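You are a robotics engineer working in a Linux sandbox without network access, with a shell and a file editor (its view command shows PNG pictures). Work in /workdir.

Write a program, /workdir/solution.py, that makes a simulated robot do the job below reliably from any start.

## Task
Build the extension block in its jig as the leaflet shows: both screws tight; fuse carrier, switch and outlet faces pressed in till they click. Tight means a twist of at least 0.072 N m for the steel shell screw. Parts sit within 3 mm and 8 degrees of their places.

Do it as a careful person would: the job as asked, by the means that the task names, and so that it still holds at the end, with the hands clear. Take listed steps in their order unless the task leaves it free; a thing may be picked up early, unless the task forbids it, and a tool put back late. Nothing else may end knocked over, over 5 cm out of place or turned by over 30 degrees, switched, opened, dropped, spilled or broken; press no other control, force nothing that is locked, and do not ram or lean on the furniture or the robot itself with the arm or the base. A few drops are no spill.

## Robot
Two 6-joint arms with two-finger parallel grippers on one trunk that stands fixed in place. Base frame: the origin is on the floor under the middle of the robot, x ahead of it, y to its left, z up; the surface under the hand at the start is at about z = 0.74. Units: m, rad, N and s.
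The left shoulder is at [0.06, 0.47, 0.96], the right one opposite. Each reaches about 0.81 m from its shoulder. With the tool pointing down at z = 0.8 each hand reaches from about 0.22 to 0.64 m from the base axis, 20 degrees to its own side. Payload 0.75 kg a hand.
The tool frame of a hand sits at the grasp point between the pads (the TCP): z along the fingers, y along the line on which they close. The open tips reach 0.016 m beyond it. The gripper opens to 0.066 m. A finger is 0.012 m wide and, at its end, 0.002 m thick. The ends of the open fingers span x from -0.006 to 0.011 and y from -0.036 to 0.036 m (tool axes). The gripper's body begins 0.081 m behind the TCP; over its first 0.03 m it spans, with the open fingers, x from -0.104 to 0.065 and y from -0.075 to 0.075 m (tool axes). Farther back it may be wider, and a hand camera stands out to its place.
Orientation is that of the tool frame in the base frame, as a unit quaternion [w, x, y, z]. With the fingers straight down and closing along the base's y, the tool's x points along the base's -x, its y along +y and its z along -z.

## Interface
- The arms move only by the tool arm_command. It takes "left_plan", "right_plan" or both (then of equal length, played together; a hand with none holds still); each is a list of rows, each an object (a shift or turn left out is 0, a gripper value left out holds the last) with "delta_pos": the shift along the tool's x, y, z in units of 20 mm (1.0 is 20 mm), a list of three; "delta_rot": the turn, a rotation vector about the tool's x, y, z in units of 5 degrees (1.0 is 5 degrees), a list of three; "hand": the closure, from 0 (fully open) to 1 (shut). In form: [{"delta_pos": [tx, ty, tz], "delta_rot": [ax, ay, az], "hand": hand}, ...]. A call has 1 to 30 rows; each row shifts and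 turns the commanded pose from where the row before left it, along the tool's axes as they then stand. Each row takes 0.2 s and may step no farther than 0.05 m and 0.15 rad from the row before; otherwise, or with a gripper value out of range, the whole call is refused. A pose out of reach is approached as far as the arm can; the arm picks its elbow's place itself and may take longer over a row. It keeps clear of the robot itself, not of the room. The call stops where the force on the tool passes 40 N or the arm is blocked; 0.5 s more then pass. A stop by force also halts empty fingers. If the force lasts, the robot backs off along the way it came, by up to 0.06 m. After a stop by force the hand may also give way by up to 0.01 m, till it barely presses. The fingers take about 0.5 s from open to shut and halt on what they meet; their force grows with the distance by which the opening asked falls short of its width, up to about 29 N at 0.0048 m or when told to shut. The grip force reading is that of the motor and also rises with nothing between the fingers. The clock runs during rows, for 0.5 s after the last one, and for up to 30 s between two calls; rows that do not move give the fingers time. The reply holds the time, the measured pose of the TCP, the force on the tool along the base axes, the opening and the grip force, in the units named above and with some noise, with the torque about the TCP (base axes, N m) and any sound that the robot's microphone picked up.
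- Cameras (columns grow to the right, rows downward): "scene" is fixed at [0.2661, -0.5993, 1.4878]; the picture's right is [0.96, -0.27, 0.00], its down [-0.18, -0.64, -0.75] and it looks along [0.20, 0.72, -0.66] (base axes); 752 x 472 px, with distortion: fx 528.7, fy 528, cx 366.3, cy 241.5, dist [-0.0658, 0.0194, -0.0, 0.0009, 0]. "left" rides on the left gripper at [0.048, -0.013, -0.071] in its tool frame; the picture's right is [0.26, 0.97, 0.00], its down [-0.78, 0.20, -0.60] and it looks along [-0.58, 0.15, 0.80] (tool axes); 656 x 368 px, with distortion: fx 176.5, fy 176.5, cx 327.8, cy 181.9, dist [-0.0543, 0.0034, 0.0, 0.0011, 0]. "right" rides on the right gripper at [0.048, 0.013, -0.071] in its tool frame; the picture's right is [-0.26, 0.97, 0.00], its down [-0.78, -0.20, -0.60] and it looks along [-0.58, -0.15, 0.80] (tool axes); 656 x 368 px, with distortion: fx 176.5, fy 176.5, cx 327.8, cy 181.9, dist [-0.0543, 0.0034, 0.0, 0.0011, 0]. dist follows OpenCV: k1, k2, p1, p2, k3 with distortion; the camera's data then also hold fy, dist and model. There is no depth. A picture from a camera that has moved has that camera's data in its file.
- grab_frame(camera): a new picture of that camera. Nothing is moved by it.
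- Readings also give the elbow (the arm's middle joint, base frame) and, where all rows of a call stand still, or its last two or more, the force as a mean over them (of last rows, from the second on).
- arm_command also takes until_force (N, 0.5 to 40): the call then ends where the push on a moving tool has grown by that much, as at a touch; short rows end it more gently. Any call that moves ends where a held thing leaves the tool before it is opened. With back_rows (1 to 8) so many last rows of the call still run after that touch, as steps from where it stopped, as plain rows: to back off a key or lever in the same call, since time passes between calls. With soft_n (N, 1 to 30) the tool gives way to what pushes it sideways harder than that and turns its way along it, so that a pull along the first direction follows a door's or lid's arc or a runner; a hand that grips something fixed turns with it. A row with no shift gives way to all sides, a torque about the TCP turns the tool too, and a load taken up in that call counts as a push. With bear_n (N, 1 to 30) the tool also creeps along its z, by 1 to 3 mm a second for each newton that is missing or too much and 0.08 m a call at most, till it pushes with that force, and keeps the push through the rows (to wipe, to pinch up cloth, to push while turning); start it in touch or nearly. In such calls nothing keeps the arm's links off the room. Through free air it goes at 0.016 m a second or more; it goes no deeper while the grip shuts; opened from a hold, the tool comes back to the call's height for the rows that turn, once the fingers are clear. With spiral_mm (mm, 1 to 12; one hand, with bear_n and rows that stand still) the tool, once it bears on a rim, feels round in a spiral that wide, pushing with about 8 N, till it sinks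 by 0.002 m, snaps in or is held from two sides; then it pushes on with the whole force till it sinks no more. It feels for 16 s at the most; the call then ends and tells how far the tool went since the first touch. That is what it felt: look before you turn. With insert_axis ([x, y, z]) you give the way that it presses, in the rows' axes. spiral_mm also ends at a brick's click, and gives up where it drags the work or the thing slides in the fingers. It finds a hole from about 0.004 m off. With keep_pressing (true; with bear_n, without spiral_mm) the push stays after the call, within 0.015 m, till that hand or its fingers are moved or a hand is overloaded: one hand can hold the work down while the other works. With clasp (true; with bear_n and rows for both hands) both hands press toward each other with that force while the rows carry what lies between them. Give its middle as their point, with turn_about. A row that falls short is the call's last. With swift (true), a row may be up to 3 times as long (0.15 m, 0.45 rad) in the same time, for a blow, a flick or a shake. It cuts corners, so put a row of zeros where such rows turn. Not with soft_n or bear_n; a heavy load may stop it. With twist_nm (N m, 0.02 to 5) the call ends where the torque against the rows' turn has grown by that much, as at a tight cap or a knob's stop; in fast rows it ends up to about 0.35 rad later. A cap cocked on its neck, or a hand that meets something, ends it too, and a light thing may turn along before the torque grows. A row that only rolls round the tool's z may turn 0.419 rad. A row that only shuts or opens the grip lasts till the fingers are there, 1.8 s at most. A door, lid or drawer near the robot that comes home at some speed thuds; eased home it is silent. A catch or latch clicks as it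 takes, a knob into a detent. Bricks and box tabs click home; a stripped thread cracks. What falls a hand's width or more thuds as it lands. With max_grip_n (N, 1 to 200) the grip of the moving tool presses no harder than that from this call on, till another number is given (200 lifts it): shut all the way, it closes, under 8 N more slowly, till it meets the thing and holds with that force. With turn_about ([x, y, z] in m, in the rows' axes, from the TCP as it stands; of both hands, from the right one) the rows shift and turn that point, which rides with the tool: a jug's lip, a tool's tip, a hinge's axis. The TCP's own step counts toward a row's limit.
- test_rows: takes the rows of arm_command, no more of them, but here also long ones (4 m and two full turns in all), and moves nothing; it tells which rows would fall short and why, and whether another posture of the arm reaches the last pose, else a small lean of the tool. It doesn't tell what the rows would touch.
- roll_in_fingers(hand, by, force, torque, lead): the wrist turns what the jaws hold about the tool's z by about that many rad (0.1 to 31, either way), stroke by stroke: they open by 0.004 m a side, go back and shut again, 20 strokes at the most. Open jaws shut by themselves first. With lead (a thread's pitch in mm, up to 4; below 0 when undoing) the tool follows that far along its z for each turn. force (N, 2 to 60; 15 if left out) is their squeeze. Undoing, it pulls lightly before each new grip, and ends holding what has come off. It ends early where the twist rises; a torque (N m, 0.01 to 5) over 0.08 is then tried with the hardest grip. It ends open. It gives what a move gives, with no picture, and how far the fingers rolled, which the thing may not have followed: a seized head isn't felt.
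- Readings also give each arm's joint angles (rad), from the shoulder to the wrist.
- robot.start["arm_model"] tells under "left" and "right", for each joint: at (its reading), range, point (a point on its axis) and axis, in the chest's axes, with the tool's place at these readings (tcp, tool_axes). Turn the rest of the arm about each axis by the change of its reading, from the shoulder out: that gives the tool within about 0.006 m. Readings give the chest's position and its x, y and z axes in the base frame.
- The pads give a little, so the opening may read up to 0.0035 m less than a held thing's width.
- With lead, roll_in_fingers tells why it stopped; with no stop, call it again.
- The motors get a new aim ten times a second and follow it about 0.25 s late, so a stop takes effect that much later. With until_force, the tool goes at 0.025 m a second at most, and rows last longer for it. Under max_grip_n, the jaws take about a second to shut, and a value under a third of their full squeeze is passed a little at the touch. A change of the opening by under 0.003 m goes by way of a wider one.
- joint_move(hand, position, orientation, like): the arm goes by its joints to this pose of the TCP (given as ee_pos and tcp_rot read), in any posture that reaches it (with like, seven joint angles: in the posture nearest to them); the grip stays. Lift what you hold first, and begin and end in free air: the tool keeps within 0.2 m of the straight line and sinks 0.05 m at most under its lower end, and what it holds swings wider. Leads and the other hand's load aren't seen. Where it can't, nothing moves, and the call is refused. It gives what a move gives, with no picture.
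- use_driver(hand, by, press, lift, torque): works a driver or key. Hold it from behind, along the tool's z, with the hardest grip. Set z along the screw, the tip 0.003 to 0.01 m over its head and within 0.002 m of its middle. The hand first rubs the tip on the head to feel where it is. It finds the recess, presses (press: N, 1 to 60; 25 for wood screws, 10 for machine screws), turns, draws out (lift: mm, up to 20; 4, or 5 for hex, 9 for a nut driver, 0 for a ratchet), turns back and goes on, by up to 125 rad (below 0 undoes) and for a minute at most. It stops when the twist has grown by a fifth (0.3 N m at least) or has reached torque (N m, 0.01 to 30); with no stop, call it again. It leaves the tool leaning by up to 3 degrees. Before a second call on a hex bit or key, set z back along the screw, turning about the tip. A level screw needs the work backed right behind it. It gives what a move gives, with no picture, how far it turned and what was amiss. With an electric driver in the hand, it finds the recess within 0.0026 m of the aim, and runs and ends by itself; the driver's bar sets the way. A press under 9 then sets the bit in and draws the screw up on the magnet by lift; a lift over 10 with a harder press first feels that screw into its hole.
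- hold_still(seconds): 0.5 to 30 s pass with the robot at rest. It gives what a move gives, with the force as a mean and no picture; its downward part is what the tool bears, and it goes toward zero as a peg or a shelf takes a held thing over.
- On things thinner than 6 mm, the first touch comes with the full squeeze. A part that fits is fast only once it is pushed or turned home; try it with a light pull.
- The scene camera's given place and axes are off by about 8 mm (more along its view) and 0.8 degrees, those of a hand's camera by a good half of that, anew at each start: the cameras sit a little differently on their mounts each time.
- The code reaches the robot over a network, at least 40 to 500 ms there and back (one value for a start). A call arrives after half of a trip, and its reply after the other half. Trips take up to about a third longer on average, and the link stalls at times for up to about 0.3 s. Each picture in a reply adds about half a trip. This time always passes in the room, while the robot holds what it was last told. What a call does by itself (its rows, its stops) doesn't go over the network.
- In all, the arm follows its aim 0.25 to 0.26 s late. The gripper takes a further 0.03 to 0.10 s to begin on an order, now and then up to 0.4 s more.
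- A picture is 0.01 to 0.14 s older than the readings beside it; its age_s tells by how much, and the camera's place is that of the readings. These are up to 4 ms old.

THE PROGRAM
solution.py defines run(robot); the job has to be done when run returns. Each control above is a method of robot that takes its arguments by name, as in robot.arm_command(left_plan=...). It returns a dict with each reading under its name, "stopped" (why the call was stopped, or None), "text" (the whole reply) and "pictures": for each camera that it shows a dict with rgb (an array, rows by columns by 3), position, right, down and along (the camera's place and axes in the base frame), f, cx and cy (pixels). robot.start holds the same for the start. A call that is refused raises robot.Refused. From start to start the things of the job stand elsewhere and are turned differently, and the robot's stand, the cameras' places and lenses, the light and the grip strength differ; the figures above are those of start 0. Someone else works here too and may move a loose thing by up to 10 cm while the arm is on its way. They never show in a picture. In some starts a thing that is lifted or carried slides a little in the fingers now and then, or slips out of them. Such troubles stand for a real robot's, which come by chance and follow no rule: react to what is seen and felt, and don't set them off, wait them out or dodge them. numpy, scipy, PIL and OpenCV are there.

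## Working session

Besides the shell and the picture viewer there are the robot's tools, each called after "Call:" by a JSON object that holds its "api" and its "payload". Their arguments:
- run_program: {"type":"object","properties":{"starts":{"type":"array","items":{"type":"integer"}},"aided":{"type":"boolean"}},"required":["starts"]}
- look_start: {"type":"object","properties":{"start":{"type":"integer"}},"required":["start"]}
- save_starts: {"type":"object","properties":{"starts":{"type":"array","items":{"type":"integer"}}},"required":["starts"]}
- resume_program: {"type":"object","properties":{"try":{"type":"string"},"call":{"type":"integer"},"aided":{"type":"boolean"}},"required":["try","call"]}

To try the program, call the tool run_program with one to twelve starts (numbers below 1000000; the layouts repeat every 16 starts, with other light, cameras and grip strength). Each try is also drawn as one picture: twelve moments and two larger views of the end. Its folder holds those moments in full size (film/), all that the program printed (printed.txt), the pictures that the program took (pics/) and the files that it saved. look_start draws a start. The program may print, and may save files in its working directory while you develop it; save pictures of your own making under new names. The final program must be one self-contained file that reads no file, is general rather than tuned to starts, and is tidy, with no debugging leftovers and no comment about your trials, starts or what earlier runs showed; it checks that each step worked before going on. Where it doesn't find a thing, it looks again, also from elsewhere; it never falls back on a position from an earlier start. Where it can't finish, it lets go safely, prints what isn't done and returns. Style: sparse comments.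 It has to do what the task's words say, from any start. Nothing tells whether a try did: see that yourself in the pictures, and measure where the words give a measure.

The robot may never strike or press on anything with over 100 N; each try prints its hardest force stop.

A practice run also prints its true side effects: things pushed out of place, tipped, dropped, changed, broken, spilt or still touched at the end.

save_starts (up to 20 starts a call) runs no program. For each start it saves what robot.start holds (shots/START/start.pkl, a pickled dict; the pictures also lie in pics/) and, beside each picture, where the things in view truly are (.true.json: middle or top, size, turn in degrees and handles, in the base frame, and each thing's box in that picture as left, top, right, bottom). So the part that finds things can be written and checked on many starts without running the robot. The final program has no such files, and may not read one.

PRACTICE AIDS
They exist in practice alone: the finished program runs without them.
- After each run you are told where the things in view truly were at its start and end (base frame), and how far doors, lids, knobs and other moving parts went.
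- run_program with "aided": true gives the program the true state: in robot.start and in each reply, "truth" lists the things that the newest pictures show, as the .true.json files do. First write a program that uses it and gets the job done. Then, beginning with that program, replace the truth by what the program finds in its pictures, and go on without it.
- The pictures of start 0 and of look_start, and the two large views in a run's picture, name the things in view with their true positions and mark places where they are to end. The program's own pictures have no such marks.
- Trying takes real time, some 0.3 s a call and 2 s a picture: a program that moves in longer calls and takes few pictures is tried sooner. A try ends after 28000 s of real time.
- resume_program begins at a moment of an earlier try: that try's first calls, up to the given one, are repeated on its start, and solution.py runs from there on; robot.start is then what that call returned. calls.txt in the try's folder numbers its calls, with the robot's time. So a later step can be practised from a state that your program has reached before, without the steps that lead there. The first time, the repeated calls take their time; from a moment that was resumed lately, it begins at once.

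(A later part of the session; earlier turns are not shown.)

```bash
cd /workdir/src; cat 50_survey.py 55_finding.py
```

```text
# ---------------------------------------------------------------- finding the board, calibrating, looking around

USUAL_JIG = at(550, 20, 752, -90 * DEG)
AREA = ((-320, 320), (-285, 190))
DOUBT = np.r_[np.tile([.025] * 3 + [.06] * 3 + [.0006] * 3 + [.004] * 3, 2), .1, .1, .002, .1]


def find_mat(view):
    """The jig's pose from one picture, without more than a rough idea of where it stands."""
    cell = 8
    xs, ys = np.arange(-520, 521, cell), np.arange(-380, 301, cell)
    ground = np.stack([*np.meshgrid(xs, ys), np.zeros((len(ys), len(xs)))], -1) * MM
    fits = []
    for yaw in np.arange(-12, 13, 4) * DEG:
        frame = USUAL_JIG @ at(yaw=yaw)
        points = apply(frame, ground)
        green = np.where(sample(view.channel('green'), view.project(points)) > .06, 1., -1.) * view.sees(points)
        inner, outer = (cv2.boxFilter(green, -1, ((MAT[2] + rim) // cell | 1, (MAT[3] + rim) // cell | 1), normalize=False)
                        for rim in (0, 80))
        score = (3 * inner - 2 * outer) - 1e3 * (norm(ground - [0, MAT[1] * MM, 0]) > .2)
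        row, column = np.unravel_index(score.argmax(), score.shape)
        fits.append((score.max(), frame @ at(xs[column], ys[row] - MAT[1])))
    results = []
    for _, T in sorted(fits, key=lambda f: -f[0])[:3]:
        results.append(fit([MAT_SHAPE], T, [view], (25, 25, 15, 4, 4, 4), (24, 18, 12, 8, 5, 3)))
    return max(results, key=lambda r: r.score)


class Survey:
    """Keeps the arms calibrated against the board and plans where to look from."""

    def __init__(self, robot):
        self.arms = {side: Arm(robot, side) for side in SHOULDER}
        self.jig = self.home = USUAL_JIG
        self.views, self.solution = [], np.zeros(len(DOUBT))

    def furniture(self, sunk=0):
        home, jig = self.home, self.jig
        leaflet = home @ pose(rot(-X * 30 * DEG), np.array([0, 128, -BOARD_THICKNESS]) * MM)
        return ([STAND, block(home, (-900, 900), (-300, 500), (-100, -BOARD_THICKNESS - sunk), name='bench'),
                 block(leaflet, (-245, 245), (0, 30), (0, 300), name='leaflet'),
                 block(leaflet, (250, 830), (-10, 30), (0, 300), name='leaflet'),
                 block(leaflet, (-800, -320), (-20, 30), (0, 300), name='leaflet'),
                 block(home, (312, 850), (-170, 80), (-12, 0), name='neighbour'),
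                 block(home, (350, 850), (-170, 80), (0, 40), name='neighbour'),
                 block(home, (-770, -330), (-150, 50), (-12, 0), name='neighbour'),
                 block(home, (-770, -348), (-150, 50), (0, 42), name='neighbour'),
                 around(jig, box(*BOARD, -20, -sunk), 'board')]
                + driver(home, 334, 24) + driver(jig, 237, -107)
                + [around(jig, solid, 'fixture') for solid in STOPS + FIXTURES[:2]])

    def obstacles(self):
        return Obstacles(self.furniture() + [block(self.jig, (-300, 330), (-280, 130), (0, 35))])

    def go(self, arm, goal, opening=None, margin=.02):
        for other in self.arms.values():
            if other is not arm and norm(other.T[:3, 3] - PARKED[other.side][:3, 3]) > .05:
                self.travel(other, inverse(other.side, PARKED[other.side]), None, margin)
        self.travel(arm, goal, opening, margin)

    def travel(self, arm, goal, opening, margin):
        arm.correct(arm.usual_offset)
        obstacles = self.obstacles()
        way = arm.route(goal, obstacles, margin)
        if way is None:
            raise Trouble('no free way')
        arm.lag = np.zeros(6)
        if arm.play(arm.paced(way, obstacles), opening):
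            raise Trouble('the arm was stopped on its way')

    def adopt(self, x):
        """x: joint offsets, camera mounts and the jig's pose, each in units of its doubt."""
        self.solution, x = x, x * DOUBT
        for arm, own in zip(self.arms.values(), x[:24].reshape(2, 12)):
            arm.usual_offset, arm.mount = own[:6], nudged(arm.seen_mount, own[6:], .016 * Z)
            arm.correct(arm.usual_offset)
        self.jig = self.home = nudged(USUAL_JIG, np.r_[x[24:27], 0, 0, x[27]])
        for view in self.views:
            view.arm.locate(view)

    def slopes(self):
        """How the jig moves, as each view has it, with the calibration's unknowns."""
        x, jig, cameras, columns = self.solution, self.jig, [view.T for view in self.views], []
        for change in np.eye(len(x)) * .01:
            self.adopt(x + change)
            columns.append([gap(jig, T @ inv(view.T) @ self.jig) * 100 for T, view in zip(cameras, self.views)])
        self.adopt(x)
        return np.transpose(columns, (1, 2, 0))

    def calibrate(self, spans):
        """Brings the mat's and the lower shell's edges into place in all views at once."""
        slopes = self.slopes()
        for span in spans:
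            terms = []
            for view, slope in zip(self.views, slopes):
                for shape in [MAT_SHAPE] + [LOWER] * (span < 7):
                    edges = shape.edges(self.jig, view)
                    if len(edges.points) > 5:
                        J, *rest = edge_terms(view, shape, self.jig, edges, span, self.jig[:3, 3])
                        terms.append((J @ slope, *rest))
            self.adopt(self.solution + pull_to_edges(terms, span, np.eye(len(DOUBT)) * 4, self.solution)[0])

    def start_from(self, view, jig):
        """Makes the calibration agree with the jig as the newest view shows it."""
        seen, weight = inv(view.T) @ jig, certainty((1, 1, 1, .5, .5, .5))
        for _ in range(3):
            slopes = self.slopes()
            info = np.eye(len(DOUBT)) + sum(slope.T @ weight @ slope for slope in slopes)
            pull = slopes[-1].T @ weight @ gap(self.jig, view.T @ seen)
            self.adopt(self.solution + np.linalg.solve(info, pull - self.solution))

    def first_look(self, arm):
        sign = np.sign(SHOULDER[arm.side][1])
        for x, y, z, yaw, pitch in ((.44, .13, 1.05, 0, -25), (.4, .05, 1.08, 0, -35), (.36, .15, 1.08, 180, 0),
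                                    (.45, .2, 1.08, -40, -30)):
            goal = inverse(arm.side, pose(downward(sign * yaw * DEG, pitch * DEG), [x, sign * y, z]))
            self.go(arm, goal, OPEN)
            pictures = [arm.picture]
            arm.look()
            arm.find_camera(pictures + [arm.picture])
            view = arm.view()
            found = find_mat(view)
            if found.score > .5:
                self.views.append(view)
                self.start_from(view, found.T)
                return self.calibrate((6, 4, 3))
        raise Trouble('the work board was not found')

    def sight(self, arm, q, points, obstacles):
        """Pixels per millimetre with which the camera would show each point."""
        view = View(arm.picture, forward(arm.side, q) @ arm.mount)
        view.range = arm.masks[min(arm.masks, key=lambda key: abs(key * MM - arm.opening))]
        offset = view.T[:3, 3] - points
        sharp = view.K[0, 0] * MM / norm(offset) * np.sqrt(np.maximum(unit(offset)[:, 2], 0)) * view.sees(points)
        good = sharp > 0
        if good.any():
            sharp[good] *= ~obstacles.hide(view.T[:3, 3], points[good])
        return sharp

    def viewpoints(self, arm, targets, distances, count, margin):
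        """Random free arm positions that have one of the targets in view."""
        obstacles, points, found = self.obstacles(), arm.points(), []
        for _ in range(40 * count):
            R = rot(level(RANDOM.uniform(0, 360) * DEG) * RANDOM.uniform(0, 38) * DEG)
            R = R @ downward(RANDOM.uniform(0, 360) * DEG)
            eye = arm.mount[:3, 3] + unit(Z + X * RANDOM.uniform(-.3, .1)) * RANDOM.uniform(*distances)
            q = inverse(arm.side, pose(R, targets[RANDOM.integers(len(targets))] - R @ eye))
            if allowed(q) and q[2] > .6 and q[4] > .5 and obstacles.arm_clearance(arm.side, q, points) > margin:
                found.append(q)
                if len(found) == count:
                    break
        return found

    def tour(self, arm, points, count, distances, screens, margin):
        """Goes to the places that show the points best, each from more than one side; yields at each."""
        options = self.viewpoints(arm, points, distances, 20 + 18 * count, margin)
        if not options:
            return
        sights = np.minimum([self.sight(arm, q, points, screens) for q in options], .136 / distances[0]) ** 2
        sides = unit(np.array([(forward(arm.side, q) @ arm.mount)[:3, 3] for q in options]) - points.mean(0))
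        best, fresh, chosen = np.zeros((2, len(points))), np.ones(len(options)), []
        for _ in range(min(count, len(options))):
            gain = (np.maximum(sights - best[0], 0) + .6 * (np.clip(sights, best[1], best[0]) - best[1]) + .1 * sights)
            k = np.argmax((gain.sum(1) + 1e-6) * fresh)
            chosen.append(options[k])
            best = np.sort(np.vstack([best, sights[k]]), 0)[:0:-1]
            fresh *= np.minimum(norm(sides - sides[k]) / .6, 1)
        while chosen:
            q = chosen.pop(int(np.argmin([norm((q - arm.goal) * [3, 3, 2, 1, 1, 1]) for q in chosen])))
            try:
                self.go(arm, q, OPEN, .85 * margin)
            except Trouble:
                continue
            yield

    def tour_half(self, arm):
        xs, ys = (np.arange(low + 20, high, 40) for low, high in AREA)
        points = apply(self.home, np.array([[x, y, 0] for x in xs for y in ys]) * MM)
        mine = norm(points - SHOULDER[arm.side]) < norm(points - SHOULDER[arm.side] * [1, -1, 1]) + .05
        drivers = Obstacles([b for b in self.furniture() if b.name == 'driver'])
        return self.tour(arm, points[mine], 7, (.16, .32), drivers, .04)

    def scan(self):
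        """Looks at the whole work area from several sides with both hands, calibrating on the way."""
        for arm in self.arms.values():
            self.first_look(arm)
            for done, _ in enumerate(self.tour_half(arm)):
                self.views.append(arm.look())
                self.calibrate((16, 10, 6) if done < 3 else (8, 4))
        self.calibrate((4, 3, 2, 1.5))


# ---------------------------------------------------------------- finding the parts

# Red over green, blue over green and brightness, as logarithms relative to the mat: their means and spreads.
COLOURS = {
    'mat': ((0, 0, 0), (.045, .035, .45)),
    'bench': ((.26, -.02, .35), (.035, .027, .25)),
    'wood': ((.42, -.27, .1), (.08, .07, .4)),
    'white': ((.23, .02, .72), (.035, .027, .17)),
    'grey': ((.21, .07, -.2), (.04, .035, .33)),
    'black': ((.17, .03, -1.1), (.09, .08, .3)),
    'red': ((1.2, -.05, -.5), (.3, .1, .5)),
    'blue': ((-.25, .45, -.1), (.17, .1, .5)),
    'pink': ((.44, .06, .45), (.06, .04, .35)),
    'brass': ((.33, -.65, -.6), (.1, .17, .5)),
}
SURE = .85


def tints(view):
    logs = cv2.GaussianBlur(np.log(view.rgb + np.float32(8)), (0, 0), .6)
    raw = cv2.transform(logs, np.array([[1, -1, 0], [0, -1, 1], [1 / 3] * 3]))
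    few = raw[::3, ::3][view.range[::3, ::3] > 0]
    if view.arm.mat_colour is None:
        view.arm.mat_colour = np.median(few[(few[:, 0] < -.07) & (few[:, 1] < .05)], 0)
    mat = few[(np.abs(few - view.arm.mat_colour) < (.06, .06, .6)).all(1)]
    return raw - (np.median(mat, 0) if len(mat) > 300 else view.arm.mat_colour)


def spots(view, tint):
    """How much each pixel differs from nearly all of a ring around it, as a screw's do."""
    rows, columns = np.indices(view.range.shape, np.float32)
    drop = sum(k * w for k, w in zip(((columns - view.K[0, 2]) / view.K[0, 0], (rows - view.K[1, 2]) / view.K[1, 1], 1),
                                     -view.T[2, :3]))
    radius = np.clip(view.K[0, 0] * .0105 * drop / (view.T[2, 3] - USUAL_JIG[2, 3]), 3, 40).astype(np.float32)
    scaled = tint / np.float32([.1, .06, .17])
    differences = []
    for angle in np.arange(12) * 30 * DEG:
        other = cv2.remap(scaled, columns + radius * float(np.cos(angle)), rows + radius * float(np.sin(angle)),
                          cv2.INTER_LINEAR, borderMode=cv2.BORDER_REPLICATE)
        differences.append(cv2.transform((other - scaled) ** 2, np.ones((1, 3))))
    third = np.partition(np.dstack(differences), 2)[..., 2]
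    return third / (third + .7) / (1 + ((tint[..., 0] - .21) / .14) ** 4 + ((tint[..., 1] - .03) / .1) ** 4)


def chance(view, colours):
    """A picture of how likely each pixel has one of the colours, from 0 to 255."""
    if 'mat' not in view.cache:
        tint = tints(view)
        odds = {name: 1 / (1 + cv2.transform((tint - np.float32(mean)) ** 2, np.array([spread]) ** -2.) / 6) ** 4
                for name, (mean, spread) in COLOURS.items()}
        total = sum(odds.values()) + 1e-5
        view.cache.update({name: (255 * part / total).astype(np.uint8) for name, part in odds.items()})
    if colours == ['steel'] and 'steel' not in view.cache:
        view.cache['steel'] = (255 * spots(view, tints(view))).astype(np.uint8)
    return sum(view.cache[name] for name in colours)


def masked(view, solids, behind=False):
    """The view with the given convex solids blanked out, or only what lies behind them."""
    view = copy.copy(view)
    view.range = view.range.copy()
    for points in solids:
        offset = points - view.T[:3, 3]
        if (offset @ view.T[:3, 2] > .33 * norm(offset)).any():
            hull, cover = cv2.convexHull(view.project(points).round().astype(np.int32)), np.zeros(view.range.shape, np.uint8)
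            cv2.polylines(cv2.fillConvexPoly(cover, hull, 1), [hull], True, 1, 3)
            np.minimum(view.range, np.int16(behind * norm(offset.mean(0)[:2]) / MM), view.range, where=cover > 0)
    return view


def presence(kind, views, points):
    """How well the views agree that each point (an array of rows and columns) has the kind's colour."""
    total, weight = 0, 2.5
    for view in views:
        uv = view.project(points)
        near = view.sees(points, uv) * .32 / norm(points - view.T[:3, 3]) ** 2
        total = total + near * sample(chance(view, kind.colours), uv, cv2.INTER_LINEAR) / 255
        weight = weight + near
    return total / weight


def peaks(kind, image, cell):
    """Where a map of the kind's colour looks like the kind seen from above."""
    if kind is not UPPER:
        return cv2.GaussianBlur(image, (0, 0), .15 * kind.size / cell)
    best = 0
    for yaw in np.arange(0, 360, 6) * DEG:
        kernel = np.zeros((65, 65))
        for points, sign in (kind.inner, 1), (kind.outer, -1):
            index = (points @ rot(Z * yaw).T / cell).round().astype(int) + 32
            np.add.at(kernel, (index[:, 1], index[:, 0]), sign / len(points))
        best = np.maximum(best, cv2.filter2D(cv2.GaussianBlur(image, (0, 0), .8), -1, kernel))
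    return best


def agreement(kind, T, views):
    """How much more of the kind's colour lies within its outline than around it; likewise for its patch."""
    sums = np.zeros((4, 2))
    for view in views:
        ray = unit(apply(T, kind.middle) - view.T[:3, 3])
        u = unit(np.cross(ray, T[:3, np.argmax(kind.high - kind.low)] + 1e-3))
        axes = np.array([u, np.cross(ray, u)])
        flat = (kind.outer @ T[:3, :3].T) @ axes.T
        grid = np.stack(np.meshgrid(*np.linspace(flat.min(0), flat.max(0), 36).T), -1).reshape(-1, 2)
        points = apply(T, kind.middle) + grid @ axes
        points = points[view.sees(points)]
        if len(points) < 30:
            continue
        origin = apply(inv(T), view.T[:3, 3])
        rays = unit(apply(inv(T), points) - origin)
        depth = kind.shape.cast(origin, rays)[0]
        uv, weight = view.project(points)[None], norm(origin) ** -2
        groups = [(depth < 9, depth == 9, kind.colours)]
        if kind.patch:
            hits = (origin + rays * depth[:, None]) / MM
            on = ((hits > kind.patch[0].min(0)) & (hits < kind.patch[0].max(0))).all(1)
            groups.append((on, ~on & (depth < 9), kind.patch[1]))
        for k, (inside, outside, colours) in enumerate(groups):
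            values = sample(chance(view, colours), uv, cv2.INTER_LINEAR)[0] / 255
            sums[2 * k:2 * k + 2] += [[weight * values[where].sum(), weight * where.sum()] for where in (inside, outside)]
    means = sums[:, 0] / (sums[:, 1] + 1e-9)
    return means[0] - means[1], means[2] - means[3]


def inside_board(points):
    """How far each point (jig frame) lies within the board's outline."""
    return (np.array(BOARD[2:]) / 2 * MM - np.abs(points[..., :2] - np.array(BOARD[:2]) * MM)).min(-1)


def flat_poses(kind):
    if kind is SCREW:
        return [np.eye(3), rot(Y * 81.5 * DEG), rot(Y * np.pi)]
    sides = [rot(X * np.pi / 2), rot(Y * np.pi / 2)] + [rot(-X * np.pi / 2), rot(-Y * np.pi / 2)] * (kind is SLEEVE)
    return [np.eye(3), rot(X * np.pi)] + sides[:{FACE: 0, UPPER: 0, STRIP: 1}.get(kind, 4)]


class Finder(Survey):
    def __init__(self, robot):
        super().__init__(robot)
        self.parts = []

    def resting(self, kind, R, spots):
        """The heights of a part's middle at which it touches the board or the bench."""
        rims = np.vstack([fill(*zip(solid.min(0), solid.max(0)), 14 if kind.size < .1 else 30) for solid in
                          kind.shape.solids]) * MM if kind is not SCREW else kind.shape.corners
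        points = (rims - kind.middle) @ np.swapaxes(R, -1, -2) + (spots * [1, 1, 0])[..., None, :]
        ground = self.jig[2, 3] - BOARD_THICKNESS * MM * (inside_board(apply(inv(self.jig), points)) < .0025)
        return (ground - points[..., 2]).max(-1)

    def guesses(self, kind, views, spot, loose):
        """Poses near the spot that fill the space of the kind's colour, found by random climbing."""
        cell = np.clip(kind.size / 50, .0015, .004)
        reach = .62 * kind.size + .014
        low = np.r_[spot[:2] - reach, self.jig[2, 3] - .013]
        shape = (np.array([2 * reach, 2 * reach, .08 if loose else .058]) / cell).astype(int)
        cells = low + cell * np.moveaxis(np.indices(shape), 0, -1)
        volume = presence(kind, views, cells.reshape(shape[0], -1, 3)).reshape(shape)
        probes = np.vstack([kind.inner, kind.outer])
        weights = np.r_[np.full(len(kind.inner), 1 / len(kind.inner)), np.full(len(kind.outer), -1 / len(kind.outer))]

        def rate(R, p):
            rest = self.resting(kind, R, p)
            p[..., 2] = np.maximum(p[..., 2], rest) if loose else rest
            index = np.clip((probes @ np.swapaxes(R, -1, -2) + (p - low)[..., None, :]) / cell + .5, 0, shape - 1)
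            return volume[tuple(np.moveaxis(index.astype(int), -1, 0))] @ weights

        def turns(vectors):
            return Rotation.from_rotvec(vectors.reshape(-1, 3)).as_matrix().reshape(*vectors.shape, 3)

        flats = flat_poses(kind)
        tips = flats + [np.eye(3)] * 2 + flats[1:] * loose
        sector = np.tile(np.arange(4), len(tips))
        tilting = np.repeat(np.arange(len(tips)) >= len(flats), 4)
        lean = np.c_[tilting, tilting, 0 * tilting][:, None] * min(.45, .025 / kind.size)
        size = (len(sector), 70, 3)
        R = (turns(RANDOM.normal(size=size) * lean)
             @ turns(Z * (sector[:, None, None] + RANDOM.random(size)[..., :1]) * np.pi / 2) @ np.repeat(tips, 4, 0)[:, None])
        p = spot + RANDOM.normal(size=size) * (.003 + .06 * kind.size)
        for scale in np.geomspace(1, .1, 10):
            score = rate(R, p)
            pick = np.arange(len(R)), score.argmax(1)
            R, p, score = R[pick], p[pick], score[pick]
            noise = RANDOM.normal(size=(2, len(R), 24, 3)) * scale * (np.arange(24) > 0)[:, None]
            found = sorted(zip(score, tilting, R, p), key=lambda entry: .03 * entry[1] - entry[0])
            R = turns(noise[0] * (lean * .5 + Z * min(.35, .03 / kind.size))) @ R[:, None]
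            p = p[:, None] + noise[1] * (.003 + .03 * kind.size)
        poses = []
        for score, tilted, R, p in found:
            T = pose(R, p - R @ kind.middle)
            if score > max(.7 * found[0][0], .05) and not any(
                    norm(gap(T, other @ twin)[3:]) < .25 and flat != tilted for other, flat in poses for twin in kind.twins):
                poses.append((T, not tilted))
        return poses[:8]

    def weigh(self, kind, T, flat, views, spread=None):
        """Fits a guess to the edges and rates it."""
        spread = spread or ((3, 3, .6, .3, .3, 8) if flat else (3, 3, 2, 8, 8, 8))
        found = fit([kind.shape], T, views, spread, (3, 2, 1.5), pivot=kind.middle)
        found.colour, patch = agreement(kind, found.T, views)
        found.flat = flat
        found.worth = (found.score + .7 * found.colour + .3 * patch + .04 * flat + .02 * np.round(found.T[2, 2]))
        return found

    def identify(self, kind, views, spot, loose=False):
        points = spot + lattice([kind.size * .4 / MM] * 2 + [0], kind.size * .4 / MM)
        sights = [view.sees(points).mean() ** 2 / norm(view.T[:3, 3] - spot) for view in views]
        views = [views[k] for k in np.argsort(sights)[::-1] if sights[k] > .1][:7]
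        fits = [self.weigh(kind, T, flat, views[:4]) for T, flat in self.guesses(kind, views, spot, loose)] if views else []
        return max(fits, key=lambda found: found.worth, default=None)

    def screened(self, kind, views, others):
        """The views without what could be taken for the kind."""
        solids = [solid for part in others for solid in part.solids() if part.kind is kind or kind in (SLEEVE, SCREW)]
        if kind in (UPPER, SLEEVE, SCREW):
            solids += [apply(self.jig, solid * MM) for solid in (slab(220, 56, 6, 0, 18), box(-100, 0, 10, 10, 0, 27),
                                                                 box(79, 0, 10, 10, 0, 27))]
        tall = [apply(frame, solid * MM) for frame, x, y in ((self.jig, 237, -107), (self.home, 334, 24))
                for solid in (box(x, y, 30, 30, 0, 58), box(x, y, 32, 32, 108, 208))]
        return [masked(masked(view, solids), tall, True) for view in views]

    def detect(self, kind, views, others, count, loose=False, margin=-12):
        """The likeliest parts of a kind in the views, the best first."""
        cell = 2 if kind is SCREW else 4
        xs, ys = (np.arange(low - margin, high + margin, cell) for low, high in AREA)
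        ground = apply(self.home, np.stack([*np.meshgrid(xs, ys), np.zeros((len(ys), len(xs)))], -1) * MM)
        ground[..., 2] -= BOARD_THICKNESS * MM * (inside_board(apply(inv(self.jig), ground)) < 0)
        views, found = self.screened(kind, views, others), []
        heights = {SCREW: (.004, .017), UPPER: (.011, .022)}.get(kind, (.012,)) + (.025, .034) * loose
        layers = [peaks(kind, presence(kind, views, ground + Z * h), cell * MM) for h in heights]
        score, layer = np.max(layers, 0), np.argmax(layers, 0)
        walls = Obstacles([b for b in self.furniture() if b.name in ('leaflet', 'neighbour')])
        for _ in range(count + 10):
            peak = np.unravel_index(score.argmax(), score.shape)
            spot = ground[peak] + Z * heights[layer[peak]]
            if score[peak] < .05 or sum(f.worth > .95 for f in found) >= count or len(found) > count + 3:
                break
            score[norm(ground - ground[peak]) < .008 + .25 * kind.size] = 0
            best = self.identify(kind, views, spot, loose) if walls.distances(spot[None]).min() > 0 else None
            if best:
                found.append(best)
                views = [masked(view, Part(kind, best.T).solids()) for view in views] if best.worth > .75 else views
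                score[norm((ground - apply(best.T, kind.middle))[..., :2]) < .5 * kind.size * (best.worth > .75)] = 0
        return sorted(found, key=lambda f: -f.worth)

    def shell(self):
        return CLOSED if any(part.kind is UPPER and part.seat is not None for part in self.parts) else LOWER

    def look(self, arm, exact=False, again=False):
        """A close picture, in which the board, or the shell alone, tells where the hand truly is."""
        view = arm.look()
        if arm.part:
            arm.part.T = view.tool @ inv(arm.part.grip)
        clear = [masked(view, [solid for part in self.parts if part.kind is not UPPER or part.seat is None
                               for solid in part.solids()])]
        shell, pivot, T = self.shell(), apply(inv(self.jig), apply(view.tool, .02 * Z)), self.jig
        exact = exact and len(shell.edges(T, clear[0]).points) > 150
        if not (exact and again):
            T = fit([MAT_SHAPE], T, clear, (2, 2, 1.2, .25, .25, .25), (8, 5), pivot=pivot).T
            found = fit([MAT_SHAPE, shell], T, clear, (1.5, 1.5, 1, .2, .2, .2), (4, 3, 2), pivot=pivot)
            T = found.T
        if exact:
            shifts = lattice((2, 2, 1) if again else (6, 6, 2), 1)
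            T = shifted(T, shifts[(edge_match(shell, T, clear, shifts, 1., 200) - (norm(shifts) / .04) ** 2).argmax()])
            found = fit([shell], T, clear, (2, 2, 2, .6, .6, .6), (3, 2, 1.5, 1.5, 1.2), pivot=pivot)
            T = found.T
        arm.correct(wrap(inverse(arm.side, self.jig @ inv(T) @ view.tool) - view.read_q))
        before = view.tool  #D
        arm.locate(view)
        note('   look', found.score, int(found.count), (gap(before, view.tool) * 1e3).round(1))  #D
        picture(view, [(MAT_SHAPE, self.jig), (shell, self.jig)], 'look')  #D
        return view

    def inspect(self, spot, reach, count, distances):
        """Pictures of a spot's surroundings from several sides."""
        arm = min(self.arms.values(), key=lambda arm: norm(spot - SHOULDER[arm.side]))
        points = np.r_[spot[:2], self.jig[2, 3] + .008] + lattice((reach, reach, 0), reach / 2)
        screens = Obstacles([b for b in self.obstacles().blocks if b.name in ('driver', 'shell', 'neighbour')])
        return [self.look(arm) for _ in self.tour(arm, points, count, distances, screens, .03)]

    def find(self, part, views=(), spots=None):
        """Looks for a part until close pictures confirm it: where it was, then around there, then everywhere."""
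        kind, views, loose = part.kind, list(views), not views
        others = [other for other in self.parts if other is not part]
        spots, tried, best = [part.centre] if spots is None else list(spots), [], None
        for scope in 'near', 'wide', 'wide', None:
            for spot in spots:
                close = self.inspect(spot, 400 * kind.size + 8, 3, (.12 + .3 * kind.size, .17 + .3 * kind.size))
                found = self.identify(kind, self.screened(kind, close, others), spot, loose)
                note('  find', kind.name, scope, found and (found.worth, found.score, found.colour), found and DEV.robot.err(kind, found.T))  #D
                [picture(view, [(kind.shape, found.T)], 'find') for view in close if found]  #D
                if found and found.worth > SURE:
                    return part.place(found.T)
                best = found if found and (best is None or found.worth > best.worth) else best
                views, tried = views + close, tried + [spot]
            if scope == 'near':
                views += self.inspect(part.centre, 120, 3, (.17, .28))
            elif scope:
                views = [self.look(arm) for arm in self.arms.values() for _ in self.tour_half(arm)]
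            spots = [apply(found.T, kind.middle) for found in self.detect(kind, views, others, 1, loose, 0)] if scope else []
            spots = [spot for spot in spots if scope == 'wide' or all(norm(spot - old) > .008 for old in tried)][:2]
        if best is None or best.worth < .6:
            raise Trouble(f'the {kind.name} was not found')
        part.place(best.T)

    def take_stock(self):
        doubts = []
        for kind in FACE, FUSE, SWITCH, STRIP, UPPER, SLEEVE, SCREW:
            count = len(kind.seats)
            found = self.detect(kind, self.views, self.parts, count)
            spare = [apply(f.T, kind.middle) for f in found[count:count + 2]]
            for k in range(count):
                part = Part(kind, found[k].T if k < len(found) else self.jig @ at(0, -110))
                self.parts.append(part)
                note('stock', kind.name, k < len(found) and (round(found[k].worth, 2), found[k].flat), DEV.robot.err(kind, part.T))  #D
                if k >= len(found) or found[k].worth < 1 or part.T[2, 2] < .7:
                    doubts.append((part, [part.centre] + spare))
        for view in self.views:
            view.cache.clear()
        for part, spots in doubts:
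            self.find(part, self.views, spots)
        self.views = []
```

```bash
cd /workdir/src; cat 60_handling.py 70_board.py 80_assembly.py
```

```text
# ---------------------------------------------------------------- picking up and setting down

SHELL_BLOCKS = (walls(0, 214, 50, 3, 0, RIM) + [box(0, 0, 214, 50, 0, 7)] + [box(x, 0, 10, 10, 0, 27) for x in SCREW_X]
                + [box(a * 94, b * 23.3, 8, 2.4, 0, 20) for a in (-1, 1) for b in (-1, 1)])
WORKING_X = .415
HANDLES = {'right': [((187, -33), 28)], 'left': [((-245, 0), 16), ((-245, 40), 16), ((-165, 0), 16)]}


class Handling(Finder):
    def obstacles(self, without=None, sunk=0):
        if not self.parts:
            return super().obstacles()
        return Obstacles(self.furniture(sunk) + [around(self.jig, solid, 'shell') for solid in SHELL_BLOCKS]
                         + [part.block() for part in self.parts if part is not without and part.grip is None])

    def working_pose(self):
        return self.home @ at(y=min(WORKING_X - self.home[0, 3], 0) / MM)

    def handle_zone(self, side):
        point, width = HANDLES[side][0]
        return around(self.jig, box(*point, 20, width + 36, 0, 30))

    def crowding(self, arm, T, width, obstacles, gaps=(.012, .007)):
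        """The cost of having the fingers around a thing at this tool pose, and the opening for it."""
        near, best = obstacles.near(T[:3, 3], .17), (np.inf, OPEN)
        shut = near.arm_clearance(arm.side, inverse(arm.side, T), hand_points(width))
        for k, opening in enumerate(np.minimum(width + np.array(gaps), OPEN)):
            if shut > .001 and best[0] > .4 * k:
                clearances = near.distances(apply(T, hand_points(opening))).min(1)
                above = near.distances(apply(shifted(T, .015 * Z), hand_points(opening))).min()
                room, body = min(shut, clearances.min(), above), clearances[-len(HAND_POINTS):].min()
                cost = .4 * k + (max(.005 - room, 0) / .0025) ** 2 + (max(.015 - body, 0) / .008) ** 2
                best = min(best, (cost if room > .001 else np.inf, opening))
        return best

    def plan(self, part, goals, seating=False, arms=None):
        """The best arm and grip to take the part to one of the goals, each a cost and a pose in the jig's frame."""
        kind, best = part.kind, Record(cost=np.inf, part=part)
        if not goals:
            return best
        here, there = self.obstacles(part, 3), self.obstacles(part, 0 if seating else 3)
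        extra, places = np.array([cost for cost, _ in goals]), self.jig @ np.array([T for _, T in goals])
        places[:, 2, 3] += (kind.catch + .003) * (seating and kind in (SCREW, FACE))
        if part.grip is None:
            grips = [grip for grip in kind.grips if grip.seating or not seating]
            tools = part.T @ np.array([grip.T for grip in grips])
            options = [(cost + grip.cost, arm, grip) for arm in self.arms.values()
                       for cost, grip in zip(awkwardness(arm.side, tools), grips) if cost < np.inf]
        else:
            options = [(0, arm, Record(T=part.grip, width=arm.opening)) for arm in self.arms.values() if arm.part is part]
        checks = 0
        for cost, arm, grip in sorted(options, key=lambda option: option[0]):
            if cost + extra.min() > best.cost - .05 or checks > 2500:
                break
            puts = extra + awkwardness(arm.side, places @ grip.T) * (1 + seating)
            if cost + puts.min() >= best.cost - .05:
                continue
            crowded, opening = self.crowding(arm, part.T @ grip.T, grip.width, here) if part.grip is None else (0, OPEN)
            for k in np.argsort(puts)[:12]:
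                checks += 1
                total = cost + crowded + puts[k]
                if total >= best.cost - .05:
                    break
                total += self.crowding(arm, places[k] @ grip.T, grip.width, there, (.007,))[0] * (1 + seating)
                if total < best.cost:
                    best = Record(cost=total, part=part, arm=arm, G=grip.T, width=grip.width, opening=opening,
                                  pick_cost=cost + crowded, goal=goals[k][1])
        return best

    def plan_seating(self, part, seat):
        return self.plan(part, [(0, seat @ twin) for twin in part.kind.twins], True)

    def plan_rest(self, part, seats):
        """To a free place that is handy for one of the seats; the part ends upright or a quarter turn nearer to it."""
        kind, cell, low = part.kind, .005, np.array([-.48, -.3, 0])
        grid = low + cell * np.moveaxis(np.indices((192, 80, 1)), 0, -1)[:, :, 0]
        inside = inside_board(grid)
        grid[..., 2] = -BOARD_THICKNESS * MM * (inside < 0)
        things = Obstacles([b for b in self.obstacles(part).blocks if b.name not in ('bench', 'board')]
                           + [self.handle_zone(side) for side in HANDLES])
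        room = np.array([things.distances(apply(self.jig, row + .005 * Z)).min(1) for row in grid])
        bench = np.minimum(np.abs(grid[..., 0]) - BOARD[2] / 2 * MM - .008,
                           apply(inv(self.home) @ self.jig, grid)[..., 1] - BENCH_FRONT)
        bench = np.minimum(bench, .3 - np.abs(grid[..., 0]))
        room = np.minimum(room, np.where(inside > 0, inside + .012 * (kind is UPPER), bench))
        spots, work = grid[::3, ::3].reshape(-1, 3), self.working_pose()
        later = np.where(spots[:, 2:] < 0, apply(self.jig, spots), apply(work, spots))
        handy = [norm((later - shoulder)[:, :2]) for shoulder in SHOULDER.values()
                 if min(norm(((work @ seat)[:3, 3] - shoulder)[:2]) for seat in seats) < .61]
        fixed = 25 * np.clip(np.min(handy, 0) - .55, 0, .2) + 1. * (spots[:, 2] < 0) + 1.5 * norm(spots - [0, -.11, 0])
        tips = [np.eye(3)] if part.T[2, 2] > -.5 else [R for R in flat_poses(kind) if abs(R[2, 2]) < .5]
        goals, wanted = [], .03 if kind is SCREW else .022
        for tip, yaw in itertools.product(tips, np.arange(0, 360, 30) * DEG):
            R = rot(Z * yaw) @ tip
            skin = (kind.skin - kind.middle) @ R.T
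            index = np.clip((spots[:, None, :2] + skin[:, :2] - low[:2]) / cell + .5, 0, np.array(room.shape) - 1).astype(int)
            free = room[index[..., 0], index[..., 1]].min(1)
            costs = fixed + (np.maximum(wanted - free, 0) / .012) ** 2 + .2 * abs(np.sin(yaw)) + 99 * (free < .006)
            foot = -(kind.shape.corners - kind.middle) @ R[2]
            goals += [(costs[k], pose(R, spots[k] + Z * foot.max() - R @ kind.middle)) for k in np.argsort(costs)[:120:2]
                      if costs[k] < 99]
        return self.plan(part, goals)

    def lower(self, arm, T, **options):
        """Comes down on a tool pose from above, correcting on the way."""
        arm.move(shifted(T, .014 * Z), step=.009, **options)
        arm.trim()
        arm.move(shifted(T, .006 * Z), step=.003, fine=True)
        arm.trim()
        return arm.move(T, step=.002, fine=True)

    def rise(self, arm, height):
        arm.settle()
        T = arm.T
        path = arm.line(shifted(T, .012 * Z), step=.004, fine=True)
        return arm.play(path + list(arm.sweep(path[-1], arm.raised(path[-1], T[2, 3] + height))))

    def refit(self, part, view):
        kind, T = part.kind, part.T
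        views = self.screened(kind, [view], [other for other in self.parts if other is not part])
        flat, shifts = np.abs(T[2, :3]).max() > .995, lattice((11, 11, 0), 1)
        fits = []
        for turn in (0, -10, 10)[:1 if kind is UPPER or kind is SCREW and flat else 3]:
            start = nudged(T, np.r_[0, 0, 0, 0, 0, turn * DEG], part.centre)
            match = edge_match(kind.shape, start, views, shifts, 1.2) - (norm(shifts) / .04) ** 2
            for shift in [shifts[match.argmax()]] + [0 * Z] * (turn == 0):
                fits.append(self.weigh(kind, shifted(start, shift), flat, views, (2, 2, .4, .3, .3, 5) if flat else (2, 2, 1, 3, 3, 4)))
        found = max(fits, key=lambda found: found.worth)
        note('  refit', kind.name, found.worth, found.score, found.colour, (gap(T, found.T) * 1e3).round(1), DEV.robot.err(kind, found.T))  #D
        picture(view, [(kind.shape, found.T)], 'refit')  #D
        if found.worth < (.55 if kind is SCREW else .7):
            raise Lost(f'the {kind.name} is not where it was')
        part.place(found.T)

    def see_held(self, arm, view, floor=None):
        """Corrects the grip, since a part can slide and swing between the pads; floor is its height, if known."""
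        part, axes, fits = arm.part, view.tool[:3, :3], []
        kind, T = part.kind, view.tool @ inv(part.grip)
        shape, pad = Hidden(kind.shape, [(self.shell(), self.jig)]), apply(view.tool, np.array([PAD_X, 0, 11]) * MM)
        steps = lattice((5, 0, 0), .5) if floor else lattice((4, 0, 4), 1) - [0, 0, .002]
        shifts = steps[:, :1] * unit(np.cross(axes[:, 1], Z)) + steps * Z
        for swing in np.arange(-6, 7) * min(3 * DEG, .004 / kind.size):
            U = nudged(T, np.r_[0, 0, 0, axes[:, 1] * swing], pad)
            U = shifted(U, Z * (floor - apply(U, kind.shape.corners)[:, 2].min())) if floor else U
            costs = (norm(steps) / .02) ** 2 + (swing / .27) ** 2
            k = np.argmax(edge_match(shape, U, [view], shifts, .8) - costs)
            found = fit([shape], shifted(U, shifts[k]), [view], (.6, .3, .2 if floor else .6, .3, .8, .4), (2, 1.5), axes,
                        kind.middle)
            fits.append((found.score + agreement(kind, found.T, [view])[0] * (kind is not SCREW) - costs[k], found.T))
        worth, found = max(fits, key=lambda entry: entry[0])
        note('  held', kind.name, worth, (gap(inv(view.tool) @ T, inv(view.tool) @ found) * [1e3, 1e3, 1e3, 57, 57, 57]).round(1), DEV.robot.err(kind, found))  #D
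        picture(view, [(kind.shape, found)], 'held')  #D
        part.T, part.grip = found, inv(found) @ view.tool

    def check_hold(self, arm):
        if abs(arm.width - arm.opening + .0012) > .0025:
            raise Lost(f'the {arm.part.kind.name} is not held as it should be')

    def pick(self, plan):
        if plan.cost == np.inf:
            raise Trouble(f'no way to grip the {plan.part.kind.name}')
        part, arm = plan.part, plan.arm
        note('pick', part.kind.name, arm.side, 'cost', plan.cost, plan.pick_cost, 'tilt', np.arccos(-(part.T @ plan.G)[2, 2]) / DEG, 'q', inverse(arm.side, part.T @ plan.G))  #D
        for _ in range(3):
            T, planned = part.T @ plan.G, part.centre
            self.go(arm, arm.raised(inverse(arm.side, T @ at(z=-28)), T[2, 3] + .035), max(plan.opening, .04), .015)
            arm.reset()
            arm.stay(1)
            self.refit(part, self.look(arm))
            if norm(part.centre - planned) < .005:
                break
        T = part.T @ plan.G
        cost, opening = self.crowding(arm, T, plan.width, self.obstacles(part, 3))
        if cost + awkwardness(arm.side, T) > plan.pick_cost + 1:
            raise Trouble(f'the planned grip does not suit the {part.kind.name}')
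        self.lower(arm, T, opening=opening)
        if norm(gap(T, arm.T)[:3]) > .0012:
            arm.trim()
            arm.move(T, step=.001, fine=True)
        note('  at', (gap(T, arm.T) * 1e3).round(1))  #D
        arm.settle()
        arm.stay(5, opening=0)
        slip = gap(np.eye(4), inv(T) @ arm.T) * [1, 0, 1, 0, 1, 0]
        part.grip, arm.part, arm.opening = plan.G @ nudged(np.eye(4), slip), part, plan.width
        note('  width', arm.width * 1e3, (gap(T, arm.T) * 1e3).round(1))  #D
        self.check_hold(arm)
        self.rise(arm, .03)
        self.check_hold(arm)

    def let_go(self, arm, by=.009):
        part, arm.part = arm.part, None
        part.T, part.grip = arm.T @ inv(part.grip), None
        arm.relax()
        arm.stay(1)
        arm.stay(4, opening=min(arm.opening + by, OPEN))

    def carry(self, arm, goal, height):
        """Takes the held part to a height over a pose in the jig's frame."""
        part = arm.part
        T = shifted(self.jig @ goal @ part.grip, Z * height)
        self.go(arm, arm.raised(inverse(arm.side, T), T[2, 3] + .018), margin=.012)
        arm.reset()
        arm.move(T, step=.005)
        self.check_hold(arm)
        view = self.look(arm, True)
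        if part.kind.size > .09:
            self.see_held(arm, view)

    def set_down(self, plan):
        part, arm = plan.part, plan.arm
        self.carry(arm, plan.goal, .02)
        T = self.jig @ plan.goal
        self.lower(arm, shifted(T @ part.grip, .003 * Z))
        arm.feel_down(.008)
        note('set down', part.kind.name, plan.goal[:3, 3] * 1e3, (gap(T @ part.grip, arm.T) * 1e3).round(1), DEV.robot.true(part.kind, T)['tilt'])  #D
        self.let_go(arm, .012)
        part.place(shifted(T, gap(T, part.T)[:3] * [1, 1, 0]))
        self.rise(arm, .04)
        note('  ', DEV.robot.err(part.kind, part.T))  #D

    def recover(self, part, trouble):
        """Leaves the hands empty and the part's place known."""
        note('TROUBLE', trouble)  #D
        for arm in self.arms.values():
            if arm.part and abs(arm.width - arm.opening) < .004:
                self.rise(arm, .03)
                plan = self.plan_rest(part, part.kind.seats)
                if plan.cost < np.inf:
                    try:
                        return self.set_down(plan)
                    except Trouble:
                        pass
            if arm.part:
                trouble = Lost()
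                self.let_go(arm, .012)
            if arm.T[2, 3] < self.jig[2, 3] + .06:
                self.rise(arm, .04)
        if isinstance(trouble, Lost):
            self.find(part)

    def shift(self, part, seats):
        plan = self.plan_rest(part, seats)
        self.pick(plan)
        self.set_down(plan)


# ---------------------------------------------------------------- sliding the board

class Board(Handling):
    stuck = False

    def in_the_way(self, points, goal):
        return any(inside_board(apply(inv(T), points)).max() > -.008 for T in [self.jig] + between(self.jig, goal, .02))

    def rides(self, part):
        local = inv(self.jig) @ part.T
        return (apply(local, part.kind.shape.corners)[:, 2].min() > -.003
                and inside_board(apply(local, part.kind.middle)) > (.025 if part.kind is UPPER else .006))

    def plan_handle(self, arm, goal):
        obstacles = Obstacles([b for b in self.obstacles(sunk=3).blocks if b.name != 'fixture'])
        options = [Record(cost=np.inf)]
        for (point, width), yaw, pitch in itertools.product(HANDLES[arm.side], (0, np.pi), np.arange(-40, 41, 5) * DEG):
            R = downward(yaw, pitch)
            G = pose(R, (np.r_[point, 1 + 4.6 * abs(np.sin(pitch))] - R @ [PAD_X, 0, 16]) * MM)
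            cost = awkwardness(arm.side, np.array([self.jig, goal]) @ G).sum()
            if cost < np.inf:
                crowded, opening = self.crowding(arm, self.jig @ G, width * MM, obstacles)
                cost += crowded + self.crowding(arm, goal @ G, width * MM, Obstacles(driver(self.home, 334, 24)))[0]
                options.append(Record(cost=cost, opening=opening, width=width * MM, G=G))
        return min(options, key=lambda option: option.cost)

    def take_handle(self, arm, goal):
        plan = self.plan_handle(arm, goal)
        for _ in range(3 * (plan.cost < np.inf)):
            T = self.jig @ plan.G
            self.travel(arm, arm.raised(inverse(arm.side, T), T[2, 3] + .04), plan.opening, .015)
            self.look(arm)
            self.lower(arm, T)
            arm.stay(5, opening=0)
            arm.opening = plan.width
            note('handle', arm.side, plan.cost, plan.G[:3, 3] * 1e3, arm.width * 1e3, (gap(T, arm.T) * 1e3).round(1))  #D
            if abs(arm.width - plan.width) < .005:
                return
            self.release_handle(arm)
        raise Trouble('the board could not be taken hold of')

    def release_handle(self, arm):
        arm.stay(3, opening=arm.opening + .01)
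        self.rise(arm, .04)

    def slide(self, goal):
        """Both hands take the board by its fixtures and slide it."""
        arms, start = list(self.arms.values()), self.jig
        riders = [part for part in self.parts if self.rides(part)]
        for arm in arms:
            self.travel(arm, inverse(arm.side, PARKED[arm.side]), None, .02)
        for arm in arms:
            self.take_handle(arm, goal)
        holds = [inv(start) @ arm.T for arm in arms]
        forces = np.tile(unit(gap(start, goal)[:3]) * 4, (2, 1))
        for k, jig in enumerate(between(start, goal, .008) + [goal] * 6):
            misses = [gap(arm.T, jig @ hold)[:3] * [1, 1, 0] for arm, hold in zip(arms, holds)]
            if jig is goal and norm(misses).max() < .002:
                break
            for arm, hold, force in zip(arms, holds, forces):
                arm.move(jig @ hold, step=.003, force=force - 1.5 * Z)
            for arm, hold, force in zip(arms, holds, forces):
                force += gap(arm.T, jig @ hold)[:3] * [150, 150, 0]
                force *= min(1, 14 / norm(force))
            note(' slide', *[(gap(arm.T, jig @ hold)[:3] * 1e3).round(1) for arm, hold in zip(arms, holds)], forces.round(1).tolist(), [a.reply[a.side + '_ft_force'] for a in arms], [a.reply['stopped'] for a in arms])  #D
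        ends = [arm.T for arm in arms]
        for arm in arms:
            arm.goal = arm.q
            arm.stay(2)
        for arm in arms:
            self.release_handle(arm)
        self.jig = shifted(goal, np.mean([gap(goal @ hold, end)[:3] for hold, end in zip(holds, ends)], 0) * [1, 1, 0])
        self.find_jig()
        for part in riders:
            part.T = self.jig @ inv(start) @ part.T

    def find_jig(self):
        views = []
        for arm in self.arms.values():
            sign = np.sign(SHOULDER[arm.side][1])
            T = self.jig @ pose(downward(np.pi / 2), np.array([-sign * 100, -70, 150]) * MM)
            self.go(arm, arm.raised(inverse(arm.side, T), 0), OPEN)
            views.append(arm.look())
        T = fit([MAT_SHAPE], self.jig, views, (10, 10, .3, .1, .1, 3), (16, 10, 6, 3)).T
        starts = [T] + [nudged(self.jig, gap(self.jig, find_mat(view).T) * [1, 1, 0, 0, 0, 1]) for view in views]
        found = max((fit([MAT_SHAPE, self.shell()], T, views, (2, 2, .3, .05, .05, 1), (4, 3, 2, 1.5)) for T in starts),
                    key=lambda found: found.score)
        note('jig', found.score, (gap(self.jig, found.T) * 1e3).round(1))  #D
        self.jig = nudged(self.jig, gap(self.jig, found.T) * [1, 1, 0, 0, 0, 1])

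    def bring_near(self):
        """Clears the bench in front of the board and pulls the board to where the hands reach every seat."""
        goal = self.working_pose()
        for _ in range(25):
            blocking = [part for part in self.parts
                        if not self.rides(part) and self.in_the_way(apply(part.T, part.kind.skin), goal)]
            for arm in self.arms.values():
                if not blocking and self.plan_handle(arm, goal).cost > 6:
                    zone = Obstacles([self.handle_zone(arm.side)])
                    blocking = [part for part in self.parts
                                if part.kind is not STRIP and zone.distances(apply(part.T, part.kind.skin)).min() < .012]
            if not blocking:
                return self.slide(goal)
            part = blocking[RANDOM.integers(len(blocking))] if self.stuck else max(blocking, key=lambda part: part.kind.size)
            try:
                self.shift(part, part.kind.seats)
                self.stuck = False
            except Trouble as trouble:
                self.stuck = True
                self.recover(part, trouble)
        raise Trouble('the bench in front of the board could not be cleared')


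# ---------------------------------------------------------------- putting the parts in

UP = np.array([0, 0, 1, 0])
RUN_UP = np.array([0, 0, .005, .008, 0, .015])
TOUCH = .004


class Fitting:
    """A held part at its seat. A place is x, y, z and yaw of its foot, from the middle of the seat's rim."""

    def __init__(self, arm, home):
        self.arm, self.part, self.kind = arm, arm.part, arm.part.kind
        self.rim = shifted(home, Z * self.kind.depth)
        self.miss, self.tried = np.zeros(4), []
        above = self.rim @ at(z=12) @ self.part.grip
        for _ in range(3):
            if abs(inverse(arm.side, above)[0] - arm.q[0]) > .0025:
                arm.settle()
                arm.move(above, step=.002)
        arm.settle()
        self.sides = np.sign(self.joints(-UP * TOUCH) - self.joints(UP * .005))

    def place(self, read=None):
        T = forward(self.arm.side, inverse(self.arm.side, self.arm.read_pose if read is None else read) + self.arm.offset)
        return gap(np.eye(4), inv(self.rim) @ T @ inv(self.part.grip))[[0, 1, 2, 5]]

    def tool(self, place):
        place = place - self.miss
        return self.rim @ pose(rot(Z * place[3]), place[:3]) @ self.part.grip

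    def joints(self, place):
        return inverse(self.arm.side, self.arm.without_waist(self.tool(place)))

    def peck(self, place, learn=(.7, .7, 0, .7)):
        """Lifts the part and lets it down again, each joint coming from the same side, so that the miss repeats."""
        arm = self.arm
        top = shifted(forward(arm.side, arm.goal), Z * (.005 + max(-self.place()[2], 0)))
        down = [self.joints(place + UP * height) for height in np.linspace(.009, 0, 5)]
        if arm.play(arm.line(top, step=.0051, fine=True) + [down[0] - self.sides * RUN_UP] * 2 + down):
            raise Trouble(f'the {self.kind.name} ran into something')
        landed = self.place()
        self.miss += np.clip(landed - place, [-.004] * 3 + [-.03], [.004] * 3 + [.03]) * learn
        note('   peck', f4(place), '->', f4(landed), 'miss', f4(self.miss), self.arm.q[0] * 1e3, tz(self))  #D
        return landed

    def land(self):
        """Finds the rim by touch."""
        self.peck(self.kind.aside + UP * .007)
        if not self.arm.feel_down(.011 + self.kind.depth):
            raise Trouble(f'the {self.kind.name} found no rim')
        note('   landed', f4(self.place()), tz(self))  #D

    def seek(self, pecks, doubt):
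        """Pecks wherever the seat is likeliest, given the misses so far; a peck slides a little outward on the rim."""
        out = (level(self.arm.q[0]) @ self.rim[:3, :3])[:2]
        reach = np.array([out / .55, out[::-1] * [-1, 1] / .32]).T / MM
        seats = (RANDOM.standard_t(5, (700, 2)) * doubt @ (inv(self.rim) @ self.arm.T)[:2, :2].T)
        cover = lambda spots: np.exp(-.5 * norm((seats - spots[..., None, :]) @ reach) ** 2)
        covers, odds = cover(seats), np.ones(len(seats))
        for read in self.tried:
            odds *= 1 - .5 * cover(self.place(read)[:2] - out * .0005)
        for k in range(pecks):
            spot = seats[np.argmax(covers @ odds)] + out * .0005
            landed = self.peck(np.r_[spot, -TOUCH, RANDOM.normal() * .002 * (k > 1)])
            if landed[2] > .0015:
                break
            if landed[2] < -.0012 and self.sink():
                return True
            odds *= 1 - .85 * cover(landed[:2] - out * .0005)
            self.tried.append(self.arm.read_pose)

    def sink(self):
        """Lets a part that has found its seat slide down, shaking it where it hangs."""
        way = self.kind.depth - self.kind.catch
        last, shakes = 0, [(1.3, 0, 0), (-1.3, 0, 0), (0, 1.3, 0), (0, -1.3, 0), (2.5, 0, 0), (-2.5, 0, 0), (0, 0, 0)][::-1]
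        shakes = [(0, y, turn) for y in (1, -1) for turn in (14, -14) if self.kind.size > .09] + shakes
        while True:
            here = self.place()
            if here[2] < -max(.75 * way, way - .0012):
                return True
            if here[2] > last - .001 and not shakes:
                return False
            shake = np.insert(shakes.pop() if here[2] > last - .001 else (0., 0, 0), 2, 0) * MM
            self.arm.move(self.tool(here + shake - UP * TOUCH), step=.002, fine=True)
            last = here[2]
            note('   sink', shake * 1e3, f4(self.place()), tz(self))  #D

    def press(self, forces):
        """Pushes harder and harder; tells whether it clicked."""
        arm = self.arm
        arm.sounds.clear()
        start = arm.T
        for force in forces:
            arm.relax()
            arm.move(shifted(start, Z * (arm.T[2, 3] - start[2, 3] - .002)), step=.001, force=-Z * force, fine=True)
            note('   press', force, f4(self.place()), tz(self), arm.sounds)  #D
            if 'snap' in arm.sounds:
                return True


class Assembly(Board):
    def fetch(self, part, seat):
        """Picks the part up for its seat; one that lies badly for that is first set down handier."""
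        plan = self.plan_seating(part, seat)
        for _ in range(3):
            note('plan', part.kind.name, plan.cost)  #D
            if plan.cost < (5 if part.kind is SCREW else 2.5):
                break
            rest = self.plan_rest(part, [seat])
            if rest.cost == np.inf:
                break
            now, part.T = part.T, self.jig @ rest.goal
            after, part.T = self.plan_seating(part, seat), now
            note('  rest', rest.cost, after.cost)  #D
            if plan.cost < after.cost + 1.5 + .3 * rest.cost + 2 * (part.kind is SCREW) and plan.cost < np.inf:
                break
            self.pick(rest)
            self.set_down(rest)
            plan = self.plan_seating(part, seat)
        self.pick(plan)
        return plan

    def put_in(self, part, seat):
        """Takes a part to its seat and lets it slide in, down to the floor or the catch."""
        plan = self.fetch(part, seat)
        arm = plan.arm
        self.carry(arm, plan.goal, part.kind.depth + .014)
        checkpoint(self, 'carried')  #D
        fitting = Fitting(arm, self.jig @ plan.goal)
        fitting.peck(part.kind.aside + UP * .011, learn=(.8, .8, 0, .8))
        fitting.peck(part.kind.aside + UP * .009, learn=.8)
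        for pecks, doubt in (9, 1), (12, 1.4), (14, 1.8):
            fitting.land()
            self.check_hold(arm)
            if not part.kind.aside.any() and fitting.place()[2] < -.0015 and fitting.sink():
                return fitting
            self.see_held(arm, self.look(arm, True, True), fitting.rim[2, 3])
            note('  on rim', f4(fitting.place()), tz(fitting))  #D
            if fitting.seek(pecks, doubt * np.array([.0007, .0004])):
                return fitting
        raise Trouble(f'the {part.kind.name} does not go in')
```

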